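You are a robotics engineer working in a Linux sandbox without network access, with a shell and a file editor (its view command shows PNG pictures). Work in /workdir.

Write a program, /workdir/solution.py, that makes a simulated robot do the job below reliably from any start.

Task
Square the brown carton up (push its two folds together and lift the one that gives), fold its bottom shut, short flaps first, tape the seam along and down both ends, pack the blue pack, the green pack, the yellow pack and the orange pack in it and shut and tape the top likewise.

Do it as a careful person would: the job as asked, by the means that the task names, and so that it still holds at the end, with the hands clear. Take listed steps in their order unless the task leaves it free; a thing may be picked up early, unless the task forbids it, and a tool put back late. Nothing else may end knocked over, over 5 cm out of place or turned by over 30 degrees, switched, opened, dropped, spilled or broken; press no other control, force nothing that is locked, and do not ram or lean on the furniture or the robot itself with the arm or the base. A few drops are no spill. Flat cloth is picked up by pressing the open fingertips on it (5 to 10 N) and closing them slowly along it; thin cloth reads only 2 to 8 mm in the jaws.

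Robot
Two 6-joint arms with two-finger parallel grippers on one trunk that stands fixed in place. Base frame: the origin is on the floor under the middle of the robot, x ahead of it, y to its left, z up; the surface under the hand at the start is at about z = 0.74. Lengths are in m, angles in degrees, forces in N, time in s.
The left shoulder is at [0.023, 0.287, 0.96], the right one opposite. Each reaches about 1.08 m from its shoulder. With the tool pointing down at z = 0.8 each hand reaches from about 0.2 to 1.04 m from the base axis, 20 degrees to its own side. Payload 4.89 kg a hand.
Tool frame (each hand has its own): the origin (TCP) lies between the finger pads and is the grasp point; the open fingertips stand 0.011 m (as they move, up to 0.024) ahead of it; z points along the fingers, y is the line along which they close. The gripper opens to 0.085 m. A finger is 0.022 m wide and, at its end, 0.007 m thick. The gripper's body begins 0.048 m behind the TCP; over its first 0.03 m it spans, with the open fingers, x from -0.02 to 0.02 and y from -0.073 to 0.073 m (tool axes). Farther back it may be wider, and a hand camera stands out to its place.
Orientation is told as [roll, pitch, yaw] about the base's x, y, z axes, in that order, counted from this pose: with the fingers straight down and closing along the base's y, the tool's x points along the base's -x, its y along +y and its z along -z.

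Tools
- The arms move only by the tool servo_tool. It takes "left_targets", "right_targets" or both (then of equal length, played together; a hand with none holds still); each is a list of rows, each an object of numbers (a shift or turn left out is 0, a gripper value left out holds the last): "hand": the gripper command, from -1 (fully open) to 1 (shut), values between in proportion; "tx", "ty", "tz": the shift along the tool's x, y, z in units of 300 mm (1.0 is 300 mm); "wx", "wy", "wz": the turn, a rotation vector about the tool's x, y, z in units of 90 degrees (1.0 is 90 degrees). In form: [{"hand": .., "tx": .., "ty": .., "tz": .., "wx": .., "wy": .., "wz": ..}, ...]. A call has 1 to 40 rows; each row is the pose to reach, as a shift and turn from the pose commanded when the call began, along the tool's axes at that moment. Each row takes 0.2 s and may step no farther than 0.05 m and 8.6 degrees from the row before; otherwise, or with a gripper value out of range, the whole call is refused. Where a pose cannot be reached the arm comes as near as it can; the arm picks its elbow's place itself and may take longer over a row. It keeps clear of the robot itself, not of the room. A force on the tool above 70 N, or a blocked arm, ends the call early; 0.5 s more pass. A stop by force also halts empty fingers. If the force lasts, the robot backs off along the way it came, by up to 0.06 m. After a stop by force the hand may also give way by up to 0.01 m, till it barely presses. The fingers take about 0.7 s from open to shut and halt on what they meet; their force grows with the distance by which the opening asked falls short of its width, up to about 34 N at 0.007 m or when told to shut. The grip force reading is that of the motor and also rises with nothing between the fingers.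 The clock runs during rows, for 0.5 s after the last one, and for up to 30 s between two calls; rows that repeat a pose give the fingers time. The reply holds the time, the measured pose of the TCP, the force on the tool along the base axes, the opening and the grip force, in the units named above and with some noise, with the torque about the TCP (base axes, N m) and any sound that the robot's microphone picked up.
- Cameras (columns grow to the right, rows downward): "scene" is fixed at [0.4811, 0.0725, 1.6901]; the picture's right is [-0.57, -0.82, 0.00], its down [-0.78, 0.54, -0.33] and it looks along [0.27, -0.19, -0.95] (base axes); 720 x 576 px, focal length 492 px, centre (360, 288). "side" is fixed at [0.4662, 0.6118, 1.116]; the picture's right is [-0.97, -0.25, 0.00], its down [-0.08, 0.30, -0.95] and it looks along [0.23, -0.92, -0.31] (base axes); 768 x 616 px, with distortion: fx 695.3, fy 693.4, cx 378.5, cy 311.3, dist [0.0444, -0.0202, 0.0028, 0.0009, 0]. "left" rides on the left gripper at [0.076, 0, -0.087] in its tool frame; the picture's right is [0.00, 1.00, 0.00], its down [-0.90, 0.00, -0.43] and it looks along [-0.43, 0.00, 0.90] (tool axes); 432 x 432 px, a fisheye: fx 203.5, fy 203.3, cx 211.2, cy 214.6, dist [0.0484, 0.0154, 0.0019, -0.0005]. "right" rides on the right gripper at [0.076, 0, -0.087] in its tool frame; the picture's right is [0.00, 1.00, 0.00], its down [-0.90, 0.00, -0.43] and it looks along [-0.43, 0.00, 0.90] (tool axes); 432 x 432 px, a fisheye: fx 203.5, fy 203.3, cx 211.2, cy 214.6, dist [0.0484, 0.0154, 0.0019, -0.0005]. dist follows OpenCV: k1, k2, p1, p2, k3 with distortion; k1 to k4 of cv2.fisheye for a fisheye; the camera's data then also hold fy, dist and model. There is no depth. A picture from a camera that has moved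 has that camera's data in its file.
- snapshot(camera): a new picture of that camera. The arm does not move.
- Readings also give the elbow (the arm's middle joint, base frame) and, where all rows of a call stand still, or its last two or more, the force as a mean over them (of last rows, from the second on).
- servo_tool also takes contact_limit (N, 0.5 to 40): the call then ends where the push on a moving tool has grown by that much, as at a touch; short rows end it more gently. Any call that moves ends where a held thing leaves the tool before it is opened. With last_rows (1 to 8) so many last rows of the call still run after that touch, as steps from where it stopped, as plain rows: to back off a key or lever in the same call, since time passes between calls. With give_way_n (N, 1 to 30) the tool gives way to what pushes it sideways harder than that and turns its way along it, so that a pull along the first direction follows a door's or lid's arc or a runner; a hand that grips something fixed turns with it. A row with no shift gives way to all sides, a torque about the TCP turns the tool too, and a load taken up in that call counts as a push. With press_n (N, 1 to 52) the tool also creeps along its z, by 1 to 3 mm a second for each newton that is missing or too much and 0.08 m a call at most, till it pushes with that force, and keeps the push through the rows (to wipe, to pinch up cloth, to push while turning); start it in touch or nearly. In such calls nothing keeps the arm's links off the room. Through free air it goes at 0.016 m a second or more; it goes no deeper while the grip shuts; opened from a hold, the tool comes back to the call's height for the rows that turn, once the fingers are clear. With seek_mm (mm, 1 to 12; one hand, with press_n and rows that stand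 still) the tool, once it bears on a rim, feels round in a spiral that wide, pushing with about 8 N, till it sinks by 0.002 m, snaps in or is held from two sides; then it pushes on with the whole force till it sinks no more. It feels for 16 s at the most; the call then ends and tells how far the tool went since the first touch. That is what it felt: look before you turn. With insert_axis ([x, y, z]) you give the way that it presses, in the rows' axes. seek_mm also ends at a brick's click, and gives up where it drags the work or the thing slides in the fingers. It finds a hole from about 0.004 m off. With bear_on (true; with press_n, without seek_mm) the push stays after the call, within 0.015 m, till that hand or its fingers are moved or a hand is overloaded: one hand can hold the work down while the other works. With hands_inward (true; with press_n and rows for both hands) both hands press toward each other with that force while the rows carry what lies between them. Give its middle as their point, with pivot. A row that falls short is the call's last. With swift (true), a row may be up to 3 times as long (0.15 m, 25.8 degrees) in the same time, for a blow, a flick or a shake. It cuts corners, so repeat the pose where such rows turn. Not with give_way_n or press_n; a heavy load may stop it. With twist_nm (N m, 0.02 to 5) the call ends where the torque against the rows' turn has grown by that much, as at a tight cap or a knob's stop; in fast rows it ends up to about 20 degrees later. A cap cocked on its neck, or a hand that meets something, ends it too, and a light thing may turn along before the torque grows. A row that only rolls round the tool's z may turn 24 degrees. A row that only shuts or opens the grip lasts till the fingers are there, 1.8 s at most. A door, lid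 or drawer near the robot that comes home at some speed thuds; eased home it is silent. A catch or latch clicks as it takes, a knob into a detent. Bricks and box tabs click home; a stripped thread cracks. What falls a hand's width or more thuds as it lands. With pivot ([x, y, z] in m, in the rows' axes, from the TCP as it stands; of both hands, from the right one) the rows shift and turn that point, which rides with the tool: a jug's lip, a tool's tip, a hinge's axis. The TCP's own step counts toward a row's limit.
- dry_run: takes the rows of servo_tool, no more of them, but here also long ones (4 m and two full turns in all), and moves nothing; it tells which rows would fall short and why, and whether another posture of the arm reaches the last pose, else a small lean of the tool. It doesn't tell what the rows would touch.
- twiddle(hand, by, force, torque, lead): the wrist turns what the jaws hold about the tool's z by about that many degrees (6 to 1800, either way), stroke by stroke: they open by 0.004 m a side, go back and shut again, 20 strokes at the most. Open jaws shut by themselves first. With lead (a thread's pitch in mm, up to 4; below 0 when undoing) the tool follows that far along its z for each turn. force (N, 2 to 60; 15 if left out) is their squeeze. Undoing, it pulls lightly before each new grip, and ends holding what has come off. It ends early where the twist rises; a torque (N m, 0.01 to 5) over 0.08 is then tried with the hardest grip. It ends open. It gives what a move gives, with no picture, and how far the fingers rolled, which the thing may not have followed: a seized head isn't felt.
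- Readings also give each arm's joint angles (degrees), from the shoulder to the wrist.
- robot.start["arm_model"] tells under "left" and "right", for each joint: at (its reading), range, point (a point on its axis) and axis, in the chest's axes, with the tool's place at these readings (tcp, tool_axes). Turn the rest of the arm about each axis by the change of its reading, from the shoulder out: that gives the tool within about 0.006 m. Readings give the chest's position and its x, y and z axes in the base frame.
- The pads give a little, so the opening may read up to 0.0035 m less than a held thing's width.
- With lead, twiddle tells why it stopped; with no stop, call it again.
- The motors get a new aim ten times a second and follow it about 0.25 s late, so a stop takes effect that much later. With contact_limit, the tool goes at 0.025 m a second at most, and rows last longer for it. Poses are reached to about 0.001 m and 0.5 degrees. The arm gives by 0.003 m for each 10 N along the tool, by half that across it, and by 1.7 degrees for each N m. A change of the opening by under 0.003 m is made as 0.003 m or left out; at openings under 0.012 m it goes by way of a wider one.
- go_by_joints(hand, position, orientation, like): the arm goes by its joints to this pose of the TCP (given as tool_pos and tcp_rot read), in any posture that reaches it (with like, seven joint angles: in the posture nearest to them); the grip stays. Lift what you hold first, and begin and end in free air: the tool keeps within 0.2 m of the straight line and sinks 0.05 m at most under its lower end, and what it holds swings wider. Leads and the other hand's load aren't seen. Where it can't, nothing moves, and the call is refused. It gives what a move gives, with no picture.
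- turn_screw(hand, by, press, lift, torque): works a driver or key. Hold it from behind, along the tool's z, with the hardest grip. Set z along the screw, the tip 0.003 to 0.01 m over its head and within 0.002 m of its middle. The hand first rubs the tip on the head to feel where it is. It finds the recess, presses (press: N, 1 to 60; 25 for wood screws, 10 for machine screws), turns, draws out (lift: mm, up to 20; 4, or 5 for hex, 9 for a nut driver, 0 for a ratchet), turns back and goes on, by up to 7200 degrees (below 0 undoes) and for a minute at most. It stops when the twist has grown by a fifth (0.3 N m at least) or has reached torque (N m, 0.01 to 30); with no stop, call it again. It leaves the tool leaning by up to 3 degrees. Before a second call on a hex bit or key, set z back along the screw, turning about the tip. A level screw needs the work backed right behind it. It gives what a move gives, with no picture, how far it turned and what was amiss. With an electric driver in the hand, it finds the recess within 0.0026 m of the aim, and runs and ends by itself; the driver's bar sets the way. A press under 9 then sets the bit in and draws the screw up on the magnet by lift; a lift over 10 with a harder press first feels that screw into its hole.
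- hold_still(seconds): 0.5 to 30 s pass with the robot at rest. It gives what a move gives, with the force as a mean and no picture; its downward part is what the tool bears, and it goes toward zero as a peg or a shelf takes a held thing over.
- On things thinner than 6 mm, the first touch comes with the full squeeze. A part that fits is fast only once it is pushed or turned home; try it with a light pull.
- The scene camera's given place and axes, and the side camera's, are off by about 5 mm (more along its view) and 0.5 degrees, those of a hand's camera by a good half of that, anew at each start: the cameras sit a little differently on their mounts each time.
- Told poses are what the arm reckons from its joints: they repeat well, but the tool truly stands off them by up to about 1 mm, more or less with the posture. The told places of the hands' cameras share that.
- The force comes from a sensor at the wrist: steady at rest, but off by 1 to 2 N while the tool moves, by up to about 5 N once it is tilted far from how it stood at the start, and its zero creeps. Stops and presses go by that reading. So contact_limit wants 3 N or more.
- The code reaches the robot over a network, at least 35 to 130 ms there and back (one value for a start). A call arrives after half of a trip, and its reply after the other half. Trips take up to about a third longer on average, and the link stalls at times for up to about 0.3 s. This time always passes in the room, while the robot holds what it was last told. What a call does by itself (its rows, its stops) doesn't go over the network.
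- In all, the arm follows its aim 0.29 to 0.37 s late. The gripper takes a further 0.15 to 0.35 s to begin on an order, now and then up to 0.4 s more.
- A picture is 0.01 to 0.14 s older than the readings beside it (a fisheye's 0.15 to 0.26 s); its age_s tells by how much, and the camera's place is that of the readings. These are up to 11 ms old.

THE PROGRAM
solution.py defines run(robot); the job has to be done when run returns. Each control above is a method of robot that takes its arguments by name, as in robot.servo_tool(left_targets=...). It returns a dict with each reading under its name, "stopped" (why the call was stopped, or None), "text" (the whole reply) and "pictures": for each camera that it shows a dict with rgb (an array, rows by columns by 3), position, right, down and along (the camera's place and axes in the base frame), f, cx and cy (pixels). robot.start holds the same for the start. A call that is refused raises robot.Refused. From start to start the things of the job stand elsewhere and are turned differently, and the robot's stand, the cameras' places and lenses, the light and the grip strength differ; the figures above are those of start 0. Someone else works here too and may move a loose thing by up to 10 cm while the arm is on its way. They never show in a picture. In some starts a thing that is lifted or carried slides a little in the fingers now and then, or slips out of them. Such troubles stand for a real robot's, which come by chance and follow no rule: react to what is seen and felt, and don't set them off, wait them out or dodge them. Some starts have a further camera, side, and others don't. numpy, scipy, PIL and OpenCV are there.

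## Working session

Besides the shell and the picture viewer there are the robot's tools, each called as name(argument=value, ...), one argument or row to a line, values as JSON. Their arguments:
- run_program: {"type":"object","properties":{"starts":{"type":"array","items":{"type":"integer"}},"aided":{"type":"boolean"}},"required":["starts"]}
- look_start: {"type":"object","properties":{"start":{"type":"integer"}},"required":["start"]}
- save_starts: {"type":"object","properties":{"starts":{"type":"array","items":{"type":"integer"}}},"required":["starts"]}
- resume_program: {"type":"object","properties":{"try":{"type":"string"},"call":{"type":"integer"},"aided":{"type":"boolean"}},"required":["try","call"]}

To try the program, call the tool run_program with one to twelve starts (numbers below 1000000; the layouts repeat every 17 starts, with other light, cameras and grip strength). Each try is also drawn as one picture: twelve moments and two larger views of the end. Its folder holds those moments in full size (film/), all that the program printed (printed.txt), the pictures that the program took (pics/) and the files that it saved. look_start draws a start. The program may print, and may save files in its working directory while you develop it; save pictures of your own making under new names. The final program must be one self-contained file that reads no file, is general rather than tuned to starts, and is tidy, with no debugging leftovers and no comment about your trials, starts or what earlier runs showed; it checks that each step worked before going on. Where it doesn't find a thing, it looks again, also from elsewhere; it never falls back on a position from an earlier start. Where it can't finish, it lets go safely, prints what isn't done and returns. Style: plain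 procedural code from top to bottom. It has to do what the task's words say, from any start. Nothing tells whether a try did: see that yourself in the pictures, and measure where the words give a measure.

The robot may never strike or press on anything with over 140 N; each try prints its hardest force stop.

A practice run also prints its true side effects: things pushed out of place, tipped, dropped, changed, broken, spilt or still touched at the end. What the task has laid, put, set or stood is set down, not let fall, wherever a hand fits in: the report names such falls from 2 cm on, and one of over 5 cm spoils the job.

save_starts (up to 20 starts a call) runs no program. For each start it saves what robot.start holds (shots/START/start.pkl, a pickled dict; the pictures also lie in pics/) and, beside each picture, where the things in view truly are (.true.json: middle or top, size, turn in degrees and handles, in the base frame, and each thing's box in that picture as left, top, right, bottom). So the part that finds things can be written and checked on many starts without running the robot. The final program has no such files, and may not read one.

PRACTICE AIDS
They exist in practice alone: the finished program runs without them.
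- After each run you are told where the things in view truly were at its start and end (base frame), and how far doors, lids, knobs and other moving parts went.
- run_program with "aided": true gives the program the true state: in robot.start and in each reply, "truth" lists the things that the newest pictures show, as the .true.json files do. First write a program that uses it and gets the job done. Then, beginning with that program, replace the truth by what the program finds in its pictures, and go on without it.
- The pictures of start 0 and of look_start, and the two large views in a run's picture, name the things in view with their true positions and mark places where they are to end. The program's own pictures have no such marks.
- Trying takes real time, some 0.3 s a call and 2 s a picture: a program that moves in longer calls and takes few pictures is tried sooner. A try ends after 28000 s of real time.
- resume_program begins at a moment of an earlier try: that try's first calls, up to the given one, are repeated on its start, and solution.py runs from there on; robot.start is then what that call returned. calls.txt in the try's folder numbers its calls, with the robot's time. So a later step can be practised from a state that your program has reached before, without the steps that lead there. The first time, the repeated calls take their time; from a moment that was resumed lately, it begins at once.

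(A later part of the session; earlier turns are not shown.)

```bash
cd /workdir && python3 dev/ends2.py 106 >/dev/null; ls runs/106_start205/pics | grep png | tr '\n' ' '; echo; python3 dev/calls.py 106_start205 280 560; cat src/2_look.py | sed -n 1,187p
```

```text
000_left.png 000_right.png 000_scene.png 000_side.png 008_right.png 011_right.png 013_right.png 016_right.png 020_left.png 022_left.png 027_right.png 043_right.png 062_right.png 075_right.png 076_right.png 087_right.png 124_right.png 127_right.png 134_right.png 137_right.png 139_right.png 141_right.png 144_right.png 148_right.png 150_right.png 153_right.png 157_right.png 159_right.png 173_right.png 176_right.png 178_right.png 181_right.png 183_right.png 185_right.png 190_right.png 192_right.png 194_right.png 197_right.png 199_right.png 206_right.png 212_right.png 214_right.png 217_right.png 220_left.png 223_right.png 234_right.png 244_right.png 246_right.png 258_right.png 259_right.png 269_right.png 272_left.png 278_right.png 293_right.png 296_left.png 302_right.png 317_right.png 320_left.png 325_left.png 340_left.png 346_right.png 350_left.png 355_right.png 364_left.png 365_left.png 370_left.png 385_left.png 390_right.png 395_left.png 400_right.png 404_left.png 409_right.png 414_left.png 419_right.png 423_left.png 429_right.png 433_left.png 436_left.png 441_right.png 445_left.png 451_right.png 455_left.png 460_right.png 464_left.png 470_right.png 474_left.png 479_right.png 483_left.png 487_left.png 492_right.png 496_left.png 501_right.png 505_left.png 511_right.png 515_left.png 520_right.png 524_left.png 529_right.png 534_left.png 537_left.png 542_right.png 546_left.png 551_right.png 556_left.png 561_right.png 575_right.png 578_left.png 584_right.png 598_right.png 601_right.png 638_right.png 640_right.png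 646_right.png 649_right.png 651_right.png 653_right.png 655_right.png 659_right.png 661_right.png 665_right.png 668_right.png 670_right.png 683_right.png 686_right.png 688_right.png 693_right.png 695_right.png 697_right.png 703_right.png 705_right.png 707_right.png 709_right.png 711_right.png 717_right.png 724_right.png 726_right.png 728_right.png 731_left.png 
293_right=251 296_left=254 302_right=259 317_right=273 320_left=276 325_left=281 340_left=295 346_right=300 350_left=304 355_right=309 364_left=317 365_left=318 370_left=323 385_left=337 390_right=342 395_left=346 400_right=351 404_left=355 409_right=360 414_left=364 419_right=369 423_left=373 429_right=378 433_left=382 436_left=385 441_right=390 445_left=394 451_right=399 455_left=403 460_right=408 464_left=412 470_right=417 474_left=421 479_right=426 483_left=430 487_left=433 492_right=438 496_left=442 501_right=447 505_left=451 511_right=456 515_left=460 520_right=465 524_left=469 529_right=474 534_left=478 537_left=481 542_right=486 546_left=490 551_right=495 556_left=499
# ---------------------------------------------------------------- cameras

def sample(picture, image, points):
    """The values of an image of this picture's size where the points appear; NaN outside it."""
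    axes = np.transpose([picture["right"], picture["down"], picture["along"]])
    x, y, z = ((np.reshape(points, (-1, 3)) - picture["position"]) @ axes).T
    off = np.hypot(x, y) + 1e-9
    if picture.get("model") == "fisheye":
        angle = np.arctan2(off, z)
        scale = angle * np.polyval([*picture["dist"][::-1], 1], angle ** 2) / off
    else:
        scale = 1 / np.maximum(z, 1e-3)
    pixels = [picture["cy"] + picture.get("fy", picture["f"]) * y * scale, picture["cx"] + picture["f"] * x * scale]
    return ndimage.map_coordinates(image, pixels, order=1, cval=np.nan).reshape(np.shape(points)[:-1])


def rays(picture, pixels):
    """The directions in which the camera sees these pixels (column, row)."""
    lens = np.array([[picture["f"], 0, picture["cx"]], [0, picture.get("fy", picture["f"]), picture["cy"]], [0, 0, 1]])
    pixels = np.reshape(pixels, (-1, 1, 2)).astype(float)
    if picture.get("model") == "fisheye":
        flat = cv2.fisheye.undistortPoints(pixels, lens, np.array(picture["dist"], float))
    else:
        flat = cv2.undistortPoints(pixels, lens, None)
    return flat[:, 0] @ np.array([picture["right"], picture["down"]]) + picture["along"]


def at_height(picture, pixels, height):
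    """The points at this height over the bench that appear at these pixels."""
    directions, eye = rays(picture, pixels), np.asarray(picture["position"])
    return eye + directions * (BENCH + height - eye[2]) / np.minimum(directions[:, 2:], -1e-3)


def grid(*ranges):
    return np.stack(np.meshgrid(*ranges, indexing="ij"), axis=-1)


def with_tints(picture, camera):
    """Adds each pixel's light, whiteness, warmth and nearest tint. A camera's first picture must show the bench."""
    logs = np.log(cv2.GaussianBlur(picture["rgb"].astype(np.float32), (0, 0), 0.6) + 4)
    tint, light = logs[..., :2] - logs[..., 1:], logs.max(axis=2)
    if camera not in link["board"]:
        points = grid(np.arange(0.62, 0.95, 0.01), np.arange(-0.52, 0.0, 0.01), [BENCH]).reshape(-1, 3)
        layers = [cv2.blur(layer, (5, 5)) for layer in (*cv2.split(tint), light)]
        seen = np.column_stack([sample(picture, layer, points) for layer in layers])
        lit = seen[seen[:, 2] > np.nanpercentile(seen[:, 2], 80) - 0.5, :2]
        warmest = lit[np.argsort(lit.sum(axis=1))][int(0.7 * len(lit)):int(0.9 * len(lit))]
        link["board"][camera] = np.median(warmest, axis=0)
    tint -= link["board"][camera]
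    nearest = np.argmin([np.linalg.norm(tint - np.float32(known), axis=2) for _, *known in TINTS], axis=0)
    dark = light < np.log(20)
    return {**picture, "light": light, "white": logs.min(axis=2), "warmth": np.where(dark, -0.3, tint.sum(axis=2)),
            "tint": np.where(dark, 0, nearest)}


def coloured(picture, *names):
    return np.float32([name in names for name, *_ in TINTS])[picture["tint"]]


def find_mount(picture, hand):
    """How far a hand's camera sits off its told place (tool axes), from the dark outline of the open finger pads."""
    opening, half = reading(hand, "finger_gap"), FINGER_WIDTH / 2
    corners = np.array([[half, FINGER_THICKNESS, 0], [half, 0, 0], [-half, 0, 0], [-half, 0, -0.025]])
    points = np.linspace(corners[:-1], corners[1:], 12)[1:-1] + [0, opening / 2, fingertips(opening)]
    normals = np.cross(points - HAND_CAMERA, np.diff(corners, axis=0))
    normals /= np.linalg.norm(normals, axis=2, keepdims=True)
    points, normals = (np.concatenate([part, part * [1, -1, 1]], axis=1) for part in (points, normals))
    grey, best = picture["rgb"].mean(axis=2), np.zeros(3)
    grey = np.minimum(grey, np.percentile(grey, 65))
    for step, count in ((0.002, 10), (0.001, 4), (0.0005, 4), (0.00025, 4)):
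        offsets = best + grid(*[np.arange(-count, count + 1) * step] * 3).reshape(-1, 1, 1, 3)
        outside, inside = (sample(picture, grey, place(tool_pose(hand), points + aside * normals - offsets))
                           for aside in np.array([1, -1]) * max(step, 0.0007))
        edges = ((outside - inside) / (outside + 40)).mean(axis=1)
        best = offsets[np.argmax(np.log1p(np.maximum(edges, 0) / 0.05).sum(axis=1)), 0, 0]
    return best


def mount_offset(hand):
    return np.median(link["mounts"][hand] or [np.zeros(3)], axis=0)


def on_mount(picture, hand):
    """The picture of a hand's camera with the place where that camera really sits, as its first few pictures show."""
    if len(link["mounts"][hand]) < 5 and reading(hand, "finger_gap") > 0.06:
        link["mounts"][hand].append(find_mount(picture, hand))
    return {**picture, "position": picture["position"] + tool_pose(hand)[:3, :3] @ mount_offset(hand)}


def snapshot(camera):
    picture = link["robot"].snapshot(camera=camera)["pictures"][camera]
    return with_tints(on_mount(picture, camera) if camera in HANDS else picture, camera)


def look_at(hand, point, distance, aside=0.0):
    """A picture of a point by the hand's camera, from as nearly above it as the arm reaches."""
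    outward = turn(UP, aside) @ unit((point - shoulder(hand)) * [1, 1, 0])
    for lean in range(0, 70, 10):
        target = tool_with(HAND_CAMERA + distance * np.array([-0.1, 0, 1]), point,
                           tool_axes(blend(-UP, outward, lean), -outward))
        if reaches(hand, target):
            break
    shift, angle = gap_between(link["aim"][hand], target)
    if shift > 0.03 or angle > 12:
        travel(**{hand: target})
    return snapshot(hand)


def search(what, hand, point, distance, find):
    """Looks at the point, then from elsewhere, till find gives a frame; then looks again from above that."""
    for offset in ((0, 0, 0), (0, 0.12, 0.05), None, (0, -0.12, 0.05), (-0.12, 0, 0.05), (0.06, 0, 0.08)):
        if offset is None:
            park(hand)
        frame = find(snapshot("scene") if offset is None else look_at(hand, point + offset, distance))
        if frame is not None and (offset != (0, 0, 0) or np.linalg.norm((frame[:3, 3] - point)[:2]) > 0.05):
            closer = find(look_at(hand, frame[:3, 3], distance))
            frame = frame if closer is None else closer
        if frame is not None:
            return frame
    raise Trouble(f"the {what} is not to be seen")


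# ---------------------------------------------------------------- outlines

def outline_scores(picture, layers, block, places, width, rate):
    """For each place (x, y, heading) of a block, the mean rating of the layers' steps across its outline.

    A block is a matrix whose columns lead from its middle to three of its faces, and the height of that middle.
    """
    eye = np.asarray(picture["position"])
    spans = Rotation.from_rotvec(np.radians(places[:, 2:]) * UP).as_matrix() @ block[0]
    centres = np.column_stack([places[:, :2], np.full(len(places), BENCH + block[1])])
    eye_in_block = np.linalg.solve(spans, (eye - centres)[..., None])[..., 0]
    which, edge = np.nonzero((eye_in_block[:, None] * BLOCK_EDGES > 1).sum(axis=2) == 1)
    outward, halves = (np.einsum("nij,nj->ni", spans[which], part[edge]) for part in (BLOCK_EDGES, BLOCK_EDGES == 0))
    sight = centres[which] + outward - eye
    normals = np.cross(halves, sight / np.linalg.norm(sight, axis=1, keepdims=True))
    lengths = np.linalg.norm(normals, axis=1) + 1e-9
    normals *= (np.sign((normals * outward).sum(axis=1)) * width / lengths)[:, None]
    points = (eye + sight)[:, None] + halves[:, None] * np.linspace(-0.9, 0.9, 9 if len(places) > 3000 else 36)[:, None]
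    inside, outside = points - normals[:, None], points + normals[:, None]
    steps = np.array([sample(picture, layer, inside) - sample(picture, layer, outside) for layer in layers])
    ratings = rate(np.nan_to_num(steps))
    return np.bincount(which, ratings * lengths, len(places)) / (np.bincount(which, lengths, len(places)) + 1e-9)


def mean_step(steps):
    return np.clip(steps, -1, 1).mean(axis=(0, 2))


def sharpness(steps):
    """Rates a step of either sign that runs along each third of an edge."""
    thirds = steps.reshape(*steps.shape[:2], 3, -1).mean(axis=3)
    return np.log1p(np.linalg.norm(thirds, axis=0) / 0.05).mean(axis=1)


def fit_block(picture, layers, block, guess, reach, swing, widths, rate=mean_step):
    """Searches round the guess, coarse to fine, for the level pose in which a block's outline fits; with its score."""
    steps = np.array([1, 1, np.degrees(1 / np.linalg.norm(block[0][:2].sum(axis=1)))]) * widths[0]
    counts = np.ceil(np.array([reach, reach, swing]) / steps)
    places = [*guess[:2, 3], heading_of(guess)] + grid(*[np.arange(-n, n + 1) for n in counts]).reshape(-1, 3) * steps
    top = np.array([*guess[:2, 3], BENCH + block[1] + block[0][2, 2]])
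    pixel = np.linalg.norm(top - picture["position"]) / picture["f"]
    for width in np.maximum(widths, 1.2 * pixel):
        blurred = [cv2.GaussianBlur(layer.astype(np.float32), (0, 0), 0.4 * width / pixel) for layer in layers]
        scores = outline_scores(picture, blurred, block, places, width, rate)
        scores -= 0.04 * np.linalg.norm(places[:, :2] - guess[:2, 3], axis=1) / reach
        best = places[np.argsort(-scores)[:20]]
        steps /= 2
        places = (best[:, None] + grid(*[(-1, 0, 1)] * 3).reshape(-1, 3) * steps).reshape(-1, 3)
        places = np.unique(places.round(6), axis=0)
    return scores.max(), level_pose(*best[0], block[1])


def patches(mask, least):
    """The convex outlines (pixels) of the mask's patches with at least this many pixels."""
    mask = cv2.morphologyEx(mask.astype(np.uint8), cv2.MORPH_CLOSE, np.ones((3, 3), np.uint8))
    hulls = [cv2.convexHull(line) for line in cv2.findContours(mask, cv2.RETR_EXTERNAL, cv2.CHAIN_APPROX_NONE)[0]]
    return [hull for hull in hulls if cv2.contourArea(hull) >= least]


def centre_and_area(picture, hull, height):
    moments = cv2.moments(at_height(picture, hull, height)[:, None, :2].astype(np.float32) * 1000)
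    area = max(moments["m00"], 1e-9)
    return np.array([moments["m10"] / area / 1000, moments["m01"] / area / 1000, BENCH + height]), area / 1e6
```

View /tmp/a.png

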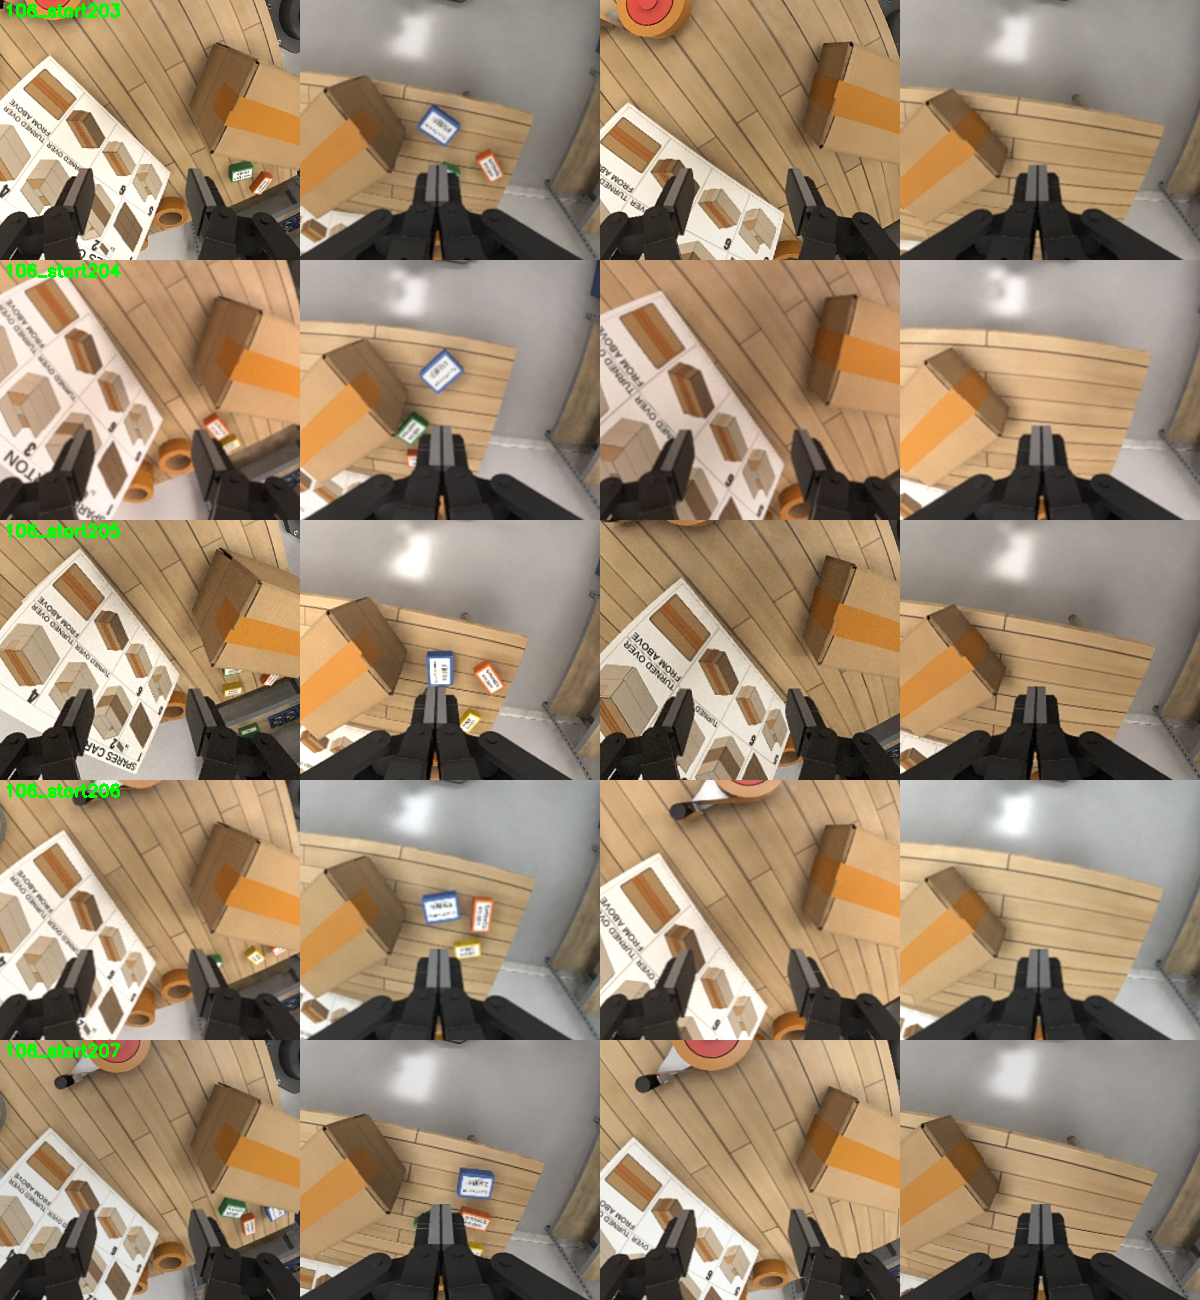

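```bash
cd /workdir && P=runs/106_start205/pics; python3 dev/show.py /tmp/b.png 1 4 $P/320_left.png $P/325_left.png $P/340_left.png $P/346_right.png $P/350_left.png $P/355_right.png $P/364_left.png $P/365_left.png $P/370_left.png $P/385_left.png $P/390_right.png $P/395_left.png $P/400_right.png $P/551_right.png $P/556_left.png $P/561_right.png; grep -n "def \|^[A-Z_]* =" src/3_see.py; sed -n '/^# -* packs/,$p' src/3_see.py
```

```text
3:def find_edge(picture):
11:def carton_block(state):
24:def find_carton(picture, state, guess, reach, swing):
39:def slots_shown(picture, flat):
47:def tape_shown(picture, box, start, end):
54:def see_carton(*states, reach=0.11, swing=30):
56:    def find(picture):
74:def check_tape(box):
87:def find_gun(picture):
106:def find_tipped_gun(picture):
121:def see_gun():
122:    def find(picture):
130:def roll_shown(tipped, side):
137:def handle_sights(picture):
139:    def lead(middle, axes, width, *tints):
154:def plate_shown(picture, root, along):
161:def see_fallen_handle():
182:def gun_hold():
187:def see_handle():
200:    def misses(off):
210:def see_gun_hold():
222:def in_work_area(point):
227:def in_carton(point):
231:def pile_at(point):
239:def filled(picture, hull):
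243:def labels(picture, name):
258:def find_pack(picture, name):
280:def note_packs(picture, wanted):
291:def see_pack(name):
300:def survey():
```

View /tmp/b.png

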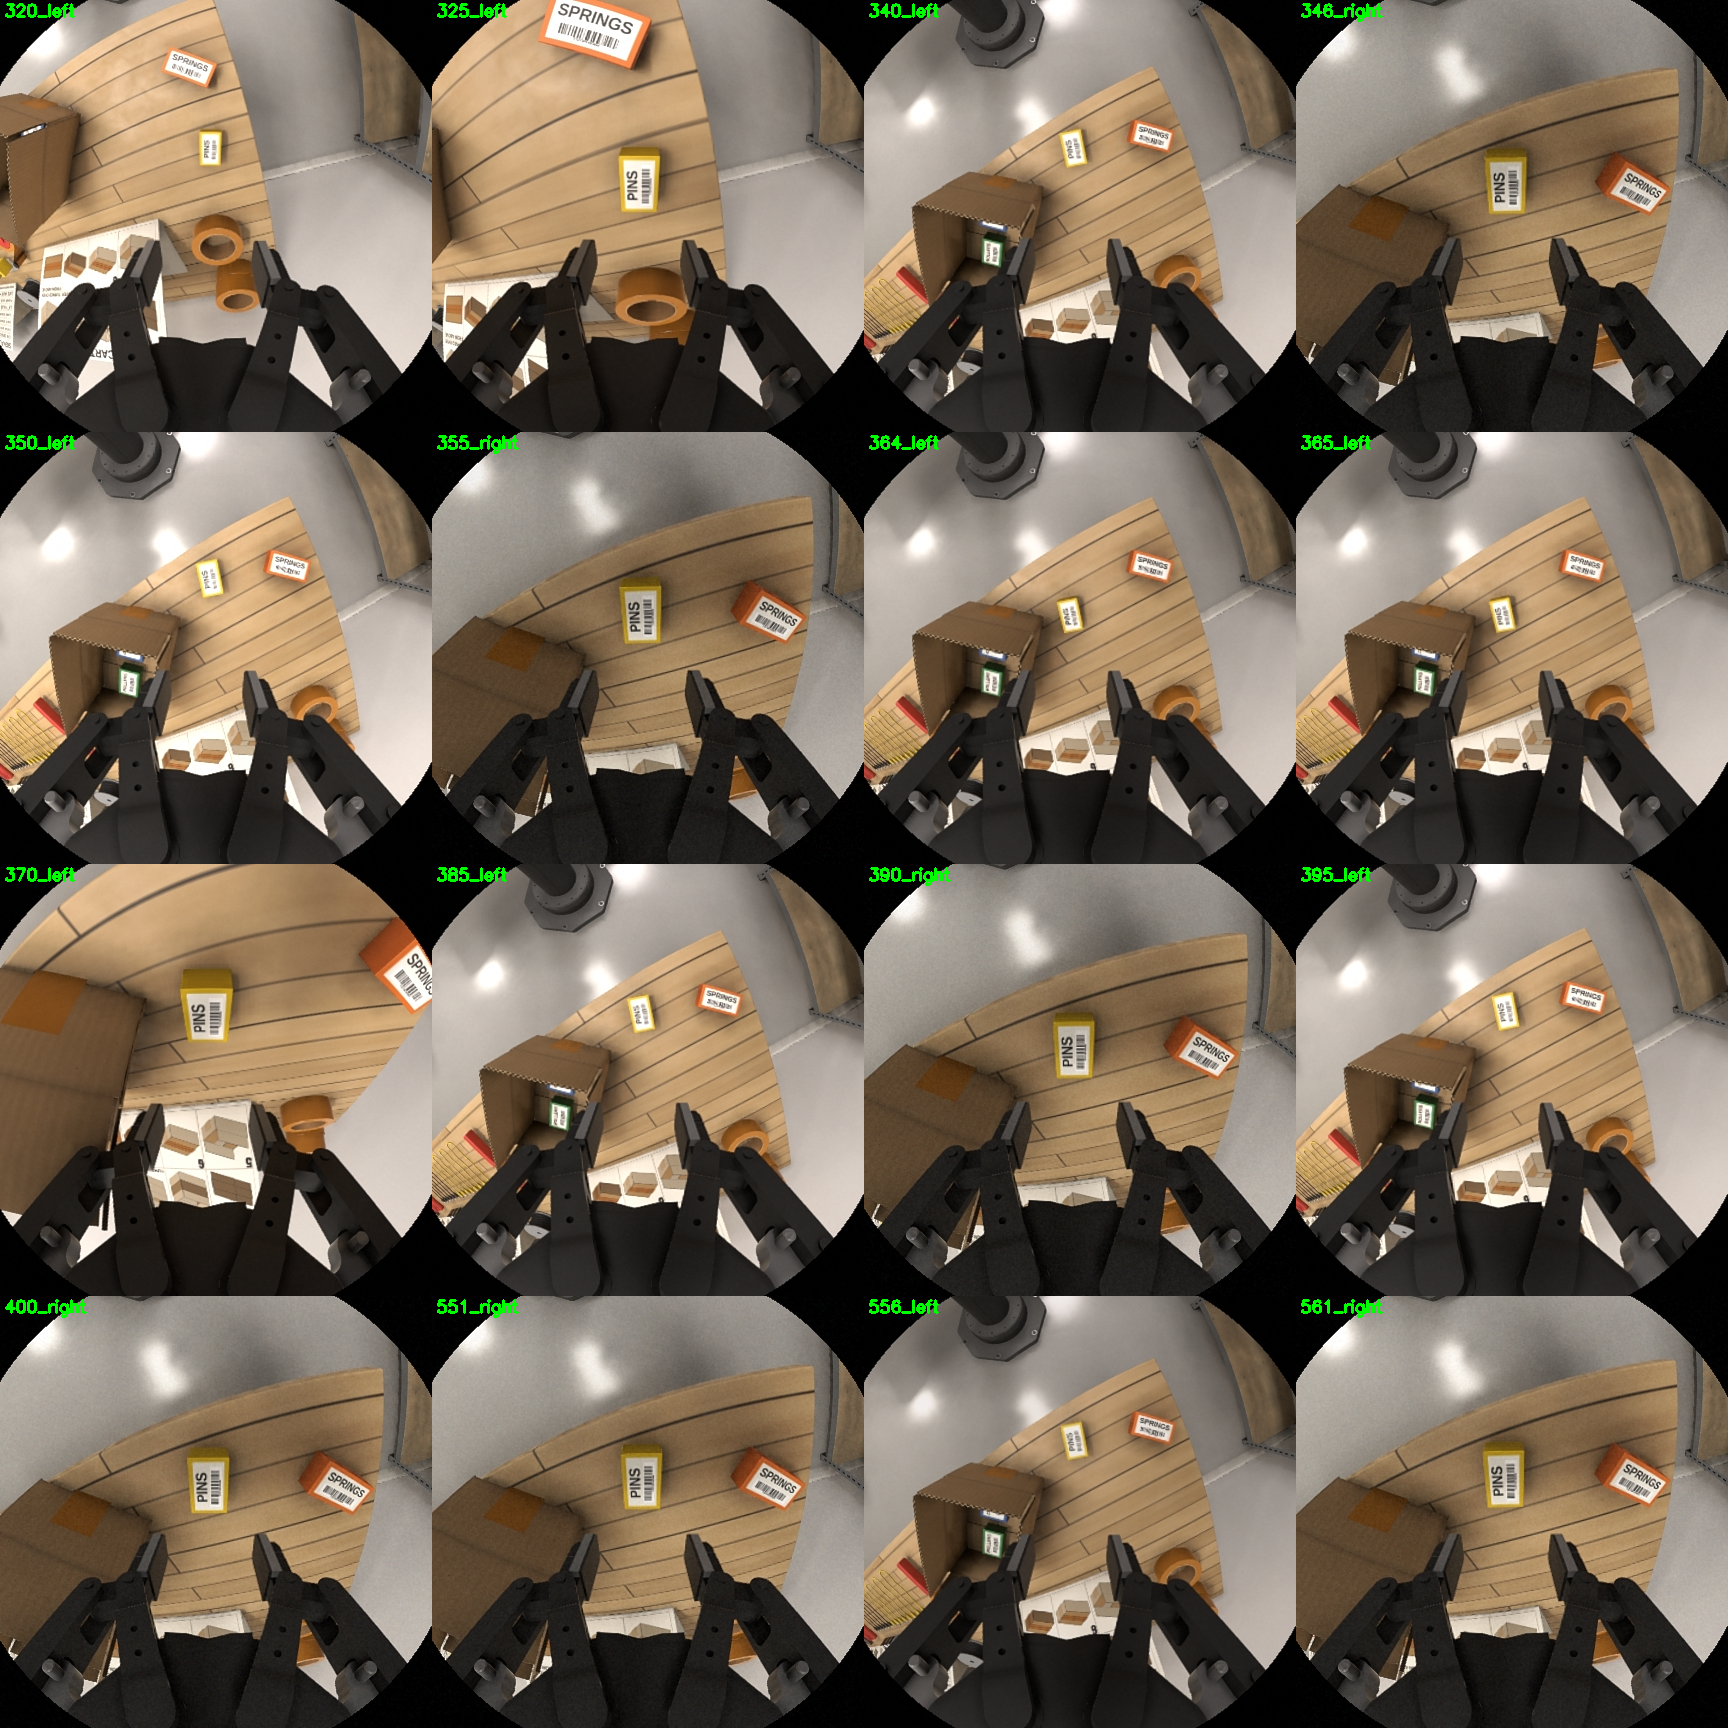

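```bash
cd /workdir && sed -n '222,318p' src/3_see.py; sed -n 1,60p src/1_base.py; ls dev
```

```text
def in_work_area(point):
    """Whether a point is on the free front part of the bench, which is narrower behind the tape gun."""
    return 0 < point[0] - world["edge"] < (0.48 if point[1] > world["gun"][1, 3] + 0.2 else 0.3)


def in_carton(point):
    return clearance(world["carton"], np.array([HALF_LENGTH, HALF_WIDTH, 1]), [*point, 0]) == 0


def pile_at(point):
    """The height over the bench at which a pack comes to rest here."""
    if world["state"] != "upright" or not in_carton(point):
        return 0.0
    return max([2 * BOARD] + [frame[2, 3] + size[2] / 2 - BENCH for frame, size in world["packed"].values()
                              if clearance(frame, np.array([size[0] / 2, size[1] / 2, 1]), [*point, 0.025]) < 0])


def filled(picture, hull):
    return cv2.fillConvexPoly(np.zeros(picture["light"].shape, np.float32), hull, 1)


def labels(picture, name):
    """The outlines of the white patches that have more of this pack's colour round them than of any other's."""
    grey = cv2.morphologyEx(coloured(picture, "grey").astype(np.uint8), cv2.MORPH_OPEN, np.ones((3, 3), np.uint8))
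    count, parts, stats, _ = cv2.connectedComponentsWithStats(grey, connectivity=4)
    colours = {other: coloured(picture, other) for other in PACKS}
    for part in [part for part in range(1, count) if stats[part, cv2.CC_STAT_AREA] > 60]:
        white = picture["white"] * (parts == part)
        hull = cv2.convexHull(np.argwhere(white > white.max() - 0.25)[:, ::-1])
        inside = filled(picture, hull)
        ring = cv2.dilate(inside, np.ones((9, 9), np.uint8)) > inside
        counts = {other: colour[ring].sum() for other, colour in colours.items()}
        if counts[name] == max(counts.values()) > 0.06 * ring.sum() and grey[inside > 0].mean() > 0.85:
            yield hull


def find_pack(picture, name):
    """The score, the frame and the size of a pack as it lies: by its label if that is up, else by its colour."""
    length, width, height = PACKS[name]
    colour = coloured(picture, name)
    shapes = [(hull, PACKS[name], [LABEL * length, LABEL * width, 0.0001]) for hull in labels(picture, name)]
    for hull in patches(colour, 60):
        if colour[filled(picture, hull) > 0].mean() > 0.8:
            shapes += [(hull, size, size) for size in (PACKS[name], (length, height, width), (width, height, length))]
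    fits = [(0.0, None, None)]
    for hull, size, shown in shapes:
        floor = pile_at(centre_and_area(picture, hull, size[2])[0])
        block = np.diag(shown) / 2, floor + size[2] - shown[2] / 2
        centre, area = centre_and_area(picture, hull, block[1])
        from_above = unit(picture["position"] - centre)[2] > 0.6
        if from_above and in_work_area(centre) and 0.6 < area / (shown[0] * shown[1]) < 3.5:
            score, frame = fit_block(picture, [filled(picture, hull)], block, level_pose(*centre[:2], 0), 0.01, 90,
                                     [0.005] + [0.004] * 4)
            frame[2, 3] = BENCH + floor + size[2] / 2
            fits.append((score, frame, size))
    return max(fits, key=lambda fit: fit[0])


def note_packs(picture, wanted):
    """Notes the packs that the picture shows well and that are not packed yet. Returns the wanted one's frame."""
    found = None
    for name in [name for name in PACKS if name not in world["packed"]]:
        score, frame, size = find_pack(picture, name)
        if score > (0.7 if name == wanted else 0.8):
            world["packs"][name] = frame, size
            found = frame if name == wanted else found
    return found


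def see_pack(name):
    """The frame and the size of a pack, on the bench or in the carton."""
    point = world["packs"][name][0][:3, 3] if name in world["packs"] else np.array([world["edge"] + 0.17, 0.06, BENCH])
    hand = "right" if point[1] < -0.15 or in_carton(point) else "left"
    search(f"{name} pack", hand, point, 0.36, lambda picture: note_packs(picture, name))
    park(hand)
    return world["packs"][name]


def survey():
    """Finds the bench's edge, the flat carton, the tape gun and the packs."""
    for y in (-0.33, -0.45, -0.2):
        edge = find_edge(look_at("right", np.array([0.74, y, BENCH]), 0.42))
        if edge is not None:
            break
    else:
        raise Trouble("the bench's edge is not to be seen")
    world.update(edge=edge, carton=level_pose(edge + 0.17, -0.27, -90))
    flat = see_carton("flat", reach=0.2, swing=60)
    world["gun"] = level_pose(edge + 0.2, flat[1, 3] - 0.3, 0, GUN_HEIGHT)
    see_gun()
    park("right")
    for name in PACKS:
        if name not in world["packs"]:
            see_pack(name)
    world["left"] = max(frame[1, 3] for frame, _ in world["packs"].values()) + 0.02


"""Erects a carton, tapes its bottom, packs it and tapes its top, with two arms.

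Lengths are in metres, angles in degrees, forces in newtons. A pose is a 4 x 4 matrix in the base frame.
"""
import cv2
import numpy as np
from scipy import ndimage, optimize
from scipy.spatial.transform import Rotation

UP = np.array([0.0, 0.0, 1.0])
BENCH = 0.74
HANDS = ("left", "right")

# The carton. Its frame has the origin in the middle of the walls, x along the seam and z up.
BOARD = 0.0035
HALF_LENGTH, HALF_WIDTH, HALF_HEIGHT = 0.1068, 0.0768, 0.048  # to the middle of the board
SHORT_HINGE = 0.0435
FLAP = 0.076
FLAT_LENGTH, FLAT_THICKNESS = 0.36, 0.012
SLOT = -0.03  # where the upper flaps of the flat carton meet
SLANT = {"half open": 0.064, "tube": 0.014}  # how far the carton's top springs back from over its middle
CENTRE_HEIGHT = {"flat": 0.0, "half open": 0.0, "tube": 0.0785, "standing": 0.124, "bottom up": 0.124,
                 "on its side": 0.0785, "upright": 0.0515, "closed": 0.0515}
SEAM = np.array([[-0.1, 0, HALF_HEIGHT + BOARD / 2], [0.1, 0, HALF_HEIGHT + BOARD / 2]])
OPEN_CARTON = np.array([0.112, 0.082, 0.125])  # half sizes, with the flaps standing
WORK_HEADING = -45.0  # with the seam on this diagonal, the two arms keep clear of each other

# Length, width and height of the packs.
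PACKS = {"blue": (0.072, 0.056, 0.034), "green": (0.066, 0.045, 0.030),
         "yellow": (0.060, 0.036, 0.026), "orange": (0.075, 0.040, 0.028)}
LABEL = 0.8  # the share of a pack's length and width that the label on its top takes

# The tape gun. Its frame has x from the handle to the roller, y toward the roll and z up as it lies.
GUN_HEIGHT = 0.029
HUB, HUB_RADIUS, ROLL_RADIUS = np.array([0.035, 0.010, 0.0]), 0.036, 0.0525
ROLLER = np.array([0.142, -0.051, 0.0])
HANDLE_END, HANDLE_SIZE, HANDLE_ROUNDING = np.array([-0.1535, -0.016, 0.0]), np.array([0.1275, 0.0207, 0.032]), 0.0055
GUN_GRIP, GUN_LEAN = np.array([-0.062, -0.016, 0.0]), 45.0  # at this lean the handle's end rests on the gripper

# The hands.
OPEN, SHUT = 0.085, 0.0
FINGER_WIDTH, FINGER_THICKNESS = 0.022, 0.007
HAND_CAMERA, CAMERA_TILT = np.array([0.076, 0.0, -0.087]), 25.4
JOINTS = [0, 1, 3, 4, 5, 6]
MOST_ROWS = 40
PARKED = {"left": [0.40, 0.45, 1.10], "right": [0.40, -0.50, 1.10]}

# Balls (x, y, z, radius in the tool frame) that cover the camera, the knuckles, the plug and the wrist.
HAND_BALLS = np.array([[0.074, 0, -0.09, 0.025], [0, 0.048, -0.055, 0.022], [0, -0.048, -0.055, 0.022],
                       [-0.04, 0, -0.11, 0.022], [0, 0, -0.17, 0.045]])

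# Tints: log(red / green) and log(green / blue), less those of the carton's board.
TINTS = [("grey", -0.22, -0.33), ("wood", -0.02, -0.03), ("tape", 0.2, 0.4), ("red", 0.66, -0.23),
         ("arm", -0.59, -0.48), ("blue", -0.42, -0.65), ("green", -0.62, 0.05), ("orange", 0.4, 0.24),
         ("orange", 0.17, 0.02), ("yellow", -0.06, 0.52), ("yellow", -0.09, 0.22)]

# The middles of the twelve edges of a block that spans from -1 to 1.
BLOCK_EDGES = np.array([np.roll([0, a, b], axis) for axis in range(3) for a in (-1, 1) for b in (-1, 1)])

# The robot, its last reply, the hands' commanded poses and idle forces, sounds, each camera's tint of the board, and
L.py
aid.py
aid2.py
aid3.py
all.sh
audit.py
b.sh
ba.sh
bf.sh
bv.sh
cal.py
cal2.py
cal3.py
cal4.py
calls.py
cam.py
card.png
col.py
data.py
e1.py
e10.py
e11.py
e12.py
e13.py
e14.py
e15.py
e16.py
e17.py
e2.py
e3.py
e4.py
e5.py
e6.py
e7.py
e8.py
e9.py
ends.py
ends2.py
fake.py
fake2.py
fall.py
fh.py
fh2.py
final_049.py
final_059.py
final_071.py
final_081.py
final_087.py
final_096.py
final_105.py
fold_sim.py
fold_sim2.py
g.py
gun.png
hs.py
k1.py
k10.py
k11.py
k2.py
k3.py
k4.py
k5.py
k9.py
kin.py
last.sh
lay.py
layouts.pkl
lib.py
m0.png
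m1.png
m2.png
mont.py
moves.txt
mv.py
p.py
pic.py
res.py
res2.py
show.py
src_049
src_071
src_081
src_087
src_093
src_096
src_105
sw.py
t.py
top.py
v.png
v1.py
v10.py
v2.py
v3.py
v4.py
v5.py
v6.py
v7.py
v8.py
v9.py
vis.py
w.py
wall.py
x1.py
x10.py
x11.py
x12.py
x13.py
x14.py
x15.py
x16.py
x17.py
x2.py
x3.py
x4.py
x5.py
x6.py
x7.py
x8.py
x9.py
```

```bash
cd /workdir; cat dev/k2.py; cat dev/v10.py; cat dev/vis.py | head -60; cat runs/106_start205/pics/346_right.json; sed -n 60,66p src/1_base.py; ls runs | wc -l; ls runs/*/log.pkl | wc -l; nproc
```

```text
import sys,pickle,glob,re,time; sys.path.insert(0,'/workdir/dev')
for f in ('1_base','2_look','3_see','4_carton','5_tape','6_packs'): exec(compile(open(f'/workdir/src/{f}.py').read(),f,'exec'))
np.set_printoptions(precision=3,suppress=True,linewidth=150)
def load(run,n=None,mark=None):
    d=sorted(glob.glob('/workdir/runs/%s*'%run))[0]; s=int(d.split('start')[1])
    marks,am=pickle.load(open(d+'/marks.pkl','rb'))
    class R: start={"arm_model":am,"chest position":[0,0,.96],"chest axes":np.eye(3)}
    link['robot']=R
    if mark: w=[v for k,v in marks.items() if mark in k][0][1]
    else: w=[e for e in pickle.load(open(d+'/log.pkl','rb')) if e['n']<=n][-1]['world']
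    world.update(w); link['board']=list(marks.values())[-1][2]; return d
import json
def pic(f):
    p=json.load(open(f[:-4]+'.json')); p['rgb']=cv2.imread(f)[...,::-1].copy()
    for k in ('position','right','down','along'): p[k]=np.array(p[k])
    cam=f[:-4].split('_')[-1]; return with_tints(p,cam)
from vis import *
res={n:[] for n in PACKS}; false=[]
for i in range(17):
    P,T=start(i); link['board']={}
    p=with_tints(P['left'],'left'); world.update(edge=EDGES[i],state='flat',gun=level_pose(0,-.55,0))
    for n in PACKS:
        t=T.get(n+' pack'); s,F,sz=find_pack(p,n)
        ok=F is not None and t and np.linalg.norm(F[:3,3]-t['centre'])<.017
        if F is not None and not ok and s>.4: false.append('%s%d:%.2f'%(n[0],i,s))
        if t and np.linalg.norm((t['centre']-p['position'])[:2])<.33: res[n].append('%d:%.2f%s'%(i,s,'(%d)'%((heading_of(F)-t['yaw']+90)%180-90) if ok else '!'))
for n in res: print(n,*res[n])
print('false',*false)
import sys,time; sys.path.insert(0,'/workdir/dev')
from data import *
for f in ('1_base','2_look','3_see'): exec(compile(open(f'/workdir/src/{f}.py').read(),f,'exec'))
src=open('/workdir/dev/aid.py').read(); exec(src[src.index('def true_carton'):])
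np.set_printoptions(precision=1,suppress=True,linewidth=170)
EDGES = [0.544, 0.638, 0.56, 0.61, 0.64, 0.592, 0.602, 0.70, 0.556, 0.51, 0.70, 0.55, 0.55, 0.552, 0.58, 0.596, 0.608]
def err(F,G,mod=360):
    if F is None: return '   none        '
    d=(F-G)[:2,3]*1000; return '%5.1f %5.1f %5.1f'%(*d,(heading_of(F)-heading_of(G)+mod/2)%mod-mod/2)
from L import project as proj
PAL=np.array([(90,90,90),(190,160,120),(160,90,20),(255,0,0),(120,220,255),(0,0,255),(0,170,0),(255,140,0),(255,140,0),(255,255,0),(255,255,0)],np.uint8)
def draw_block(im,p,F,spans,h,col,k=1):
    for e in BLOCK_EDGES:
        P=(e+(e==0)*np.linspace(-1,1,9)[:,None])@spans.T@F[:3,:3].T+[F[0,3],F[1,3],BENCH+h]
        cv2.polylines(im,[np.round((proj(p,P)+.5)*k-.5).astype(np.int32)],False,col,1)
    return im
def warm(p): return np.dstack([np.clip(110+p['warmth']*600,0,255).astype(np.uint8)]*3).copy()
{"position": [0.6255, 0.0607, 0.9265], "right": [0.3389, 0.9409, 0.0009], "down": [0.7446, -0.2688, 0.6111], "along": [0.5751, -0.2064, -0.7916], "f": 203.5, "cx": 211.2, "cy": 214.6, "fy": 203.3, "dist": [0.0484, 0.0154, 0.0019, -0.0005], "model": "fisheye", "age_s": 0.202}# The robot, its last reply, the hands' commanded poses and idle forces, sounds, each camera's tint of the board, and
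# the measurements of where the hands' cameras sit.
link = {"robot": None, "reply": None, "aim": {}, "idle": {}, "heard": "", "board": {},
        "mounts": {"left": [], "right": []}}

# What is known of the things: the bench's front edge, how far left it is known to go, and where everything lies.
world = {"edge": 0.0, "left": 0.0, "carton": None, "state": "flat", "folds lifted": False, "short flaps in": False,
265
122
2
```

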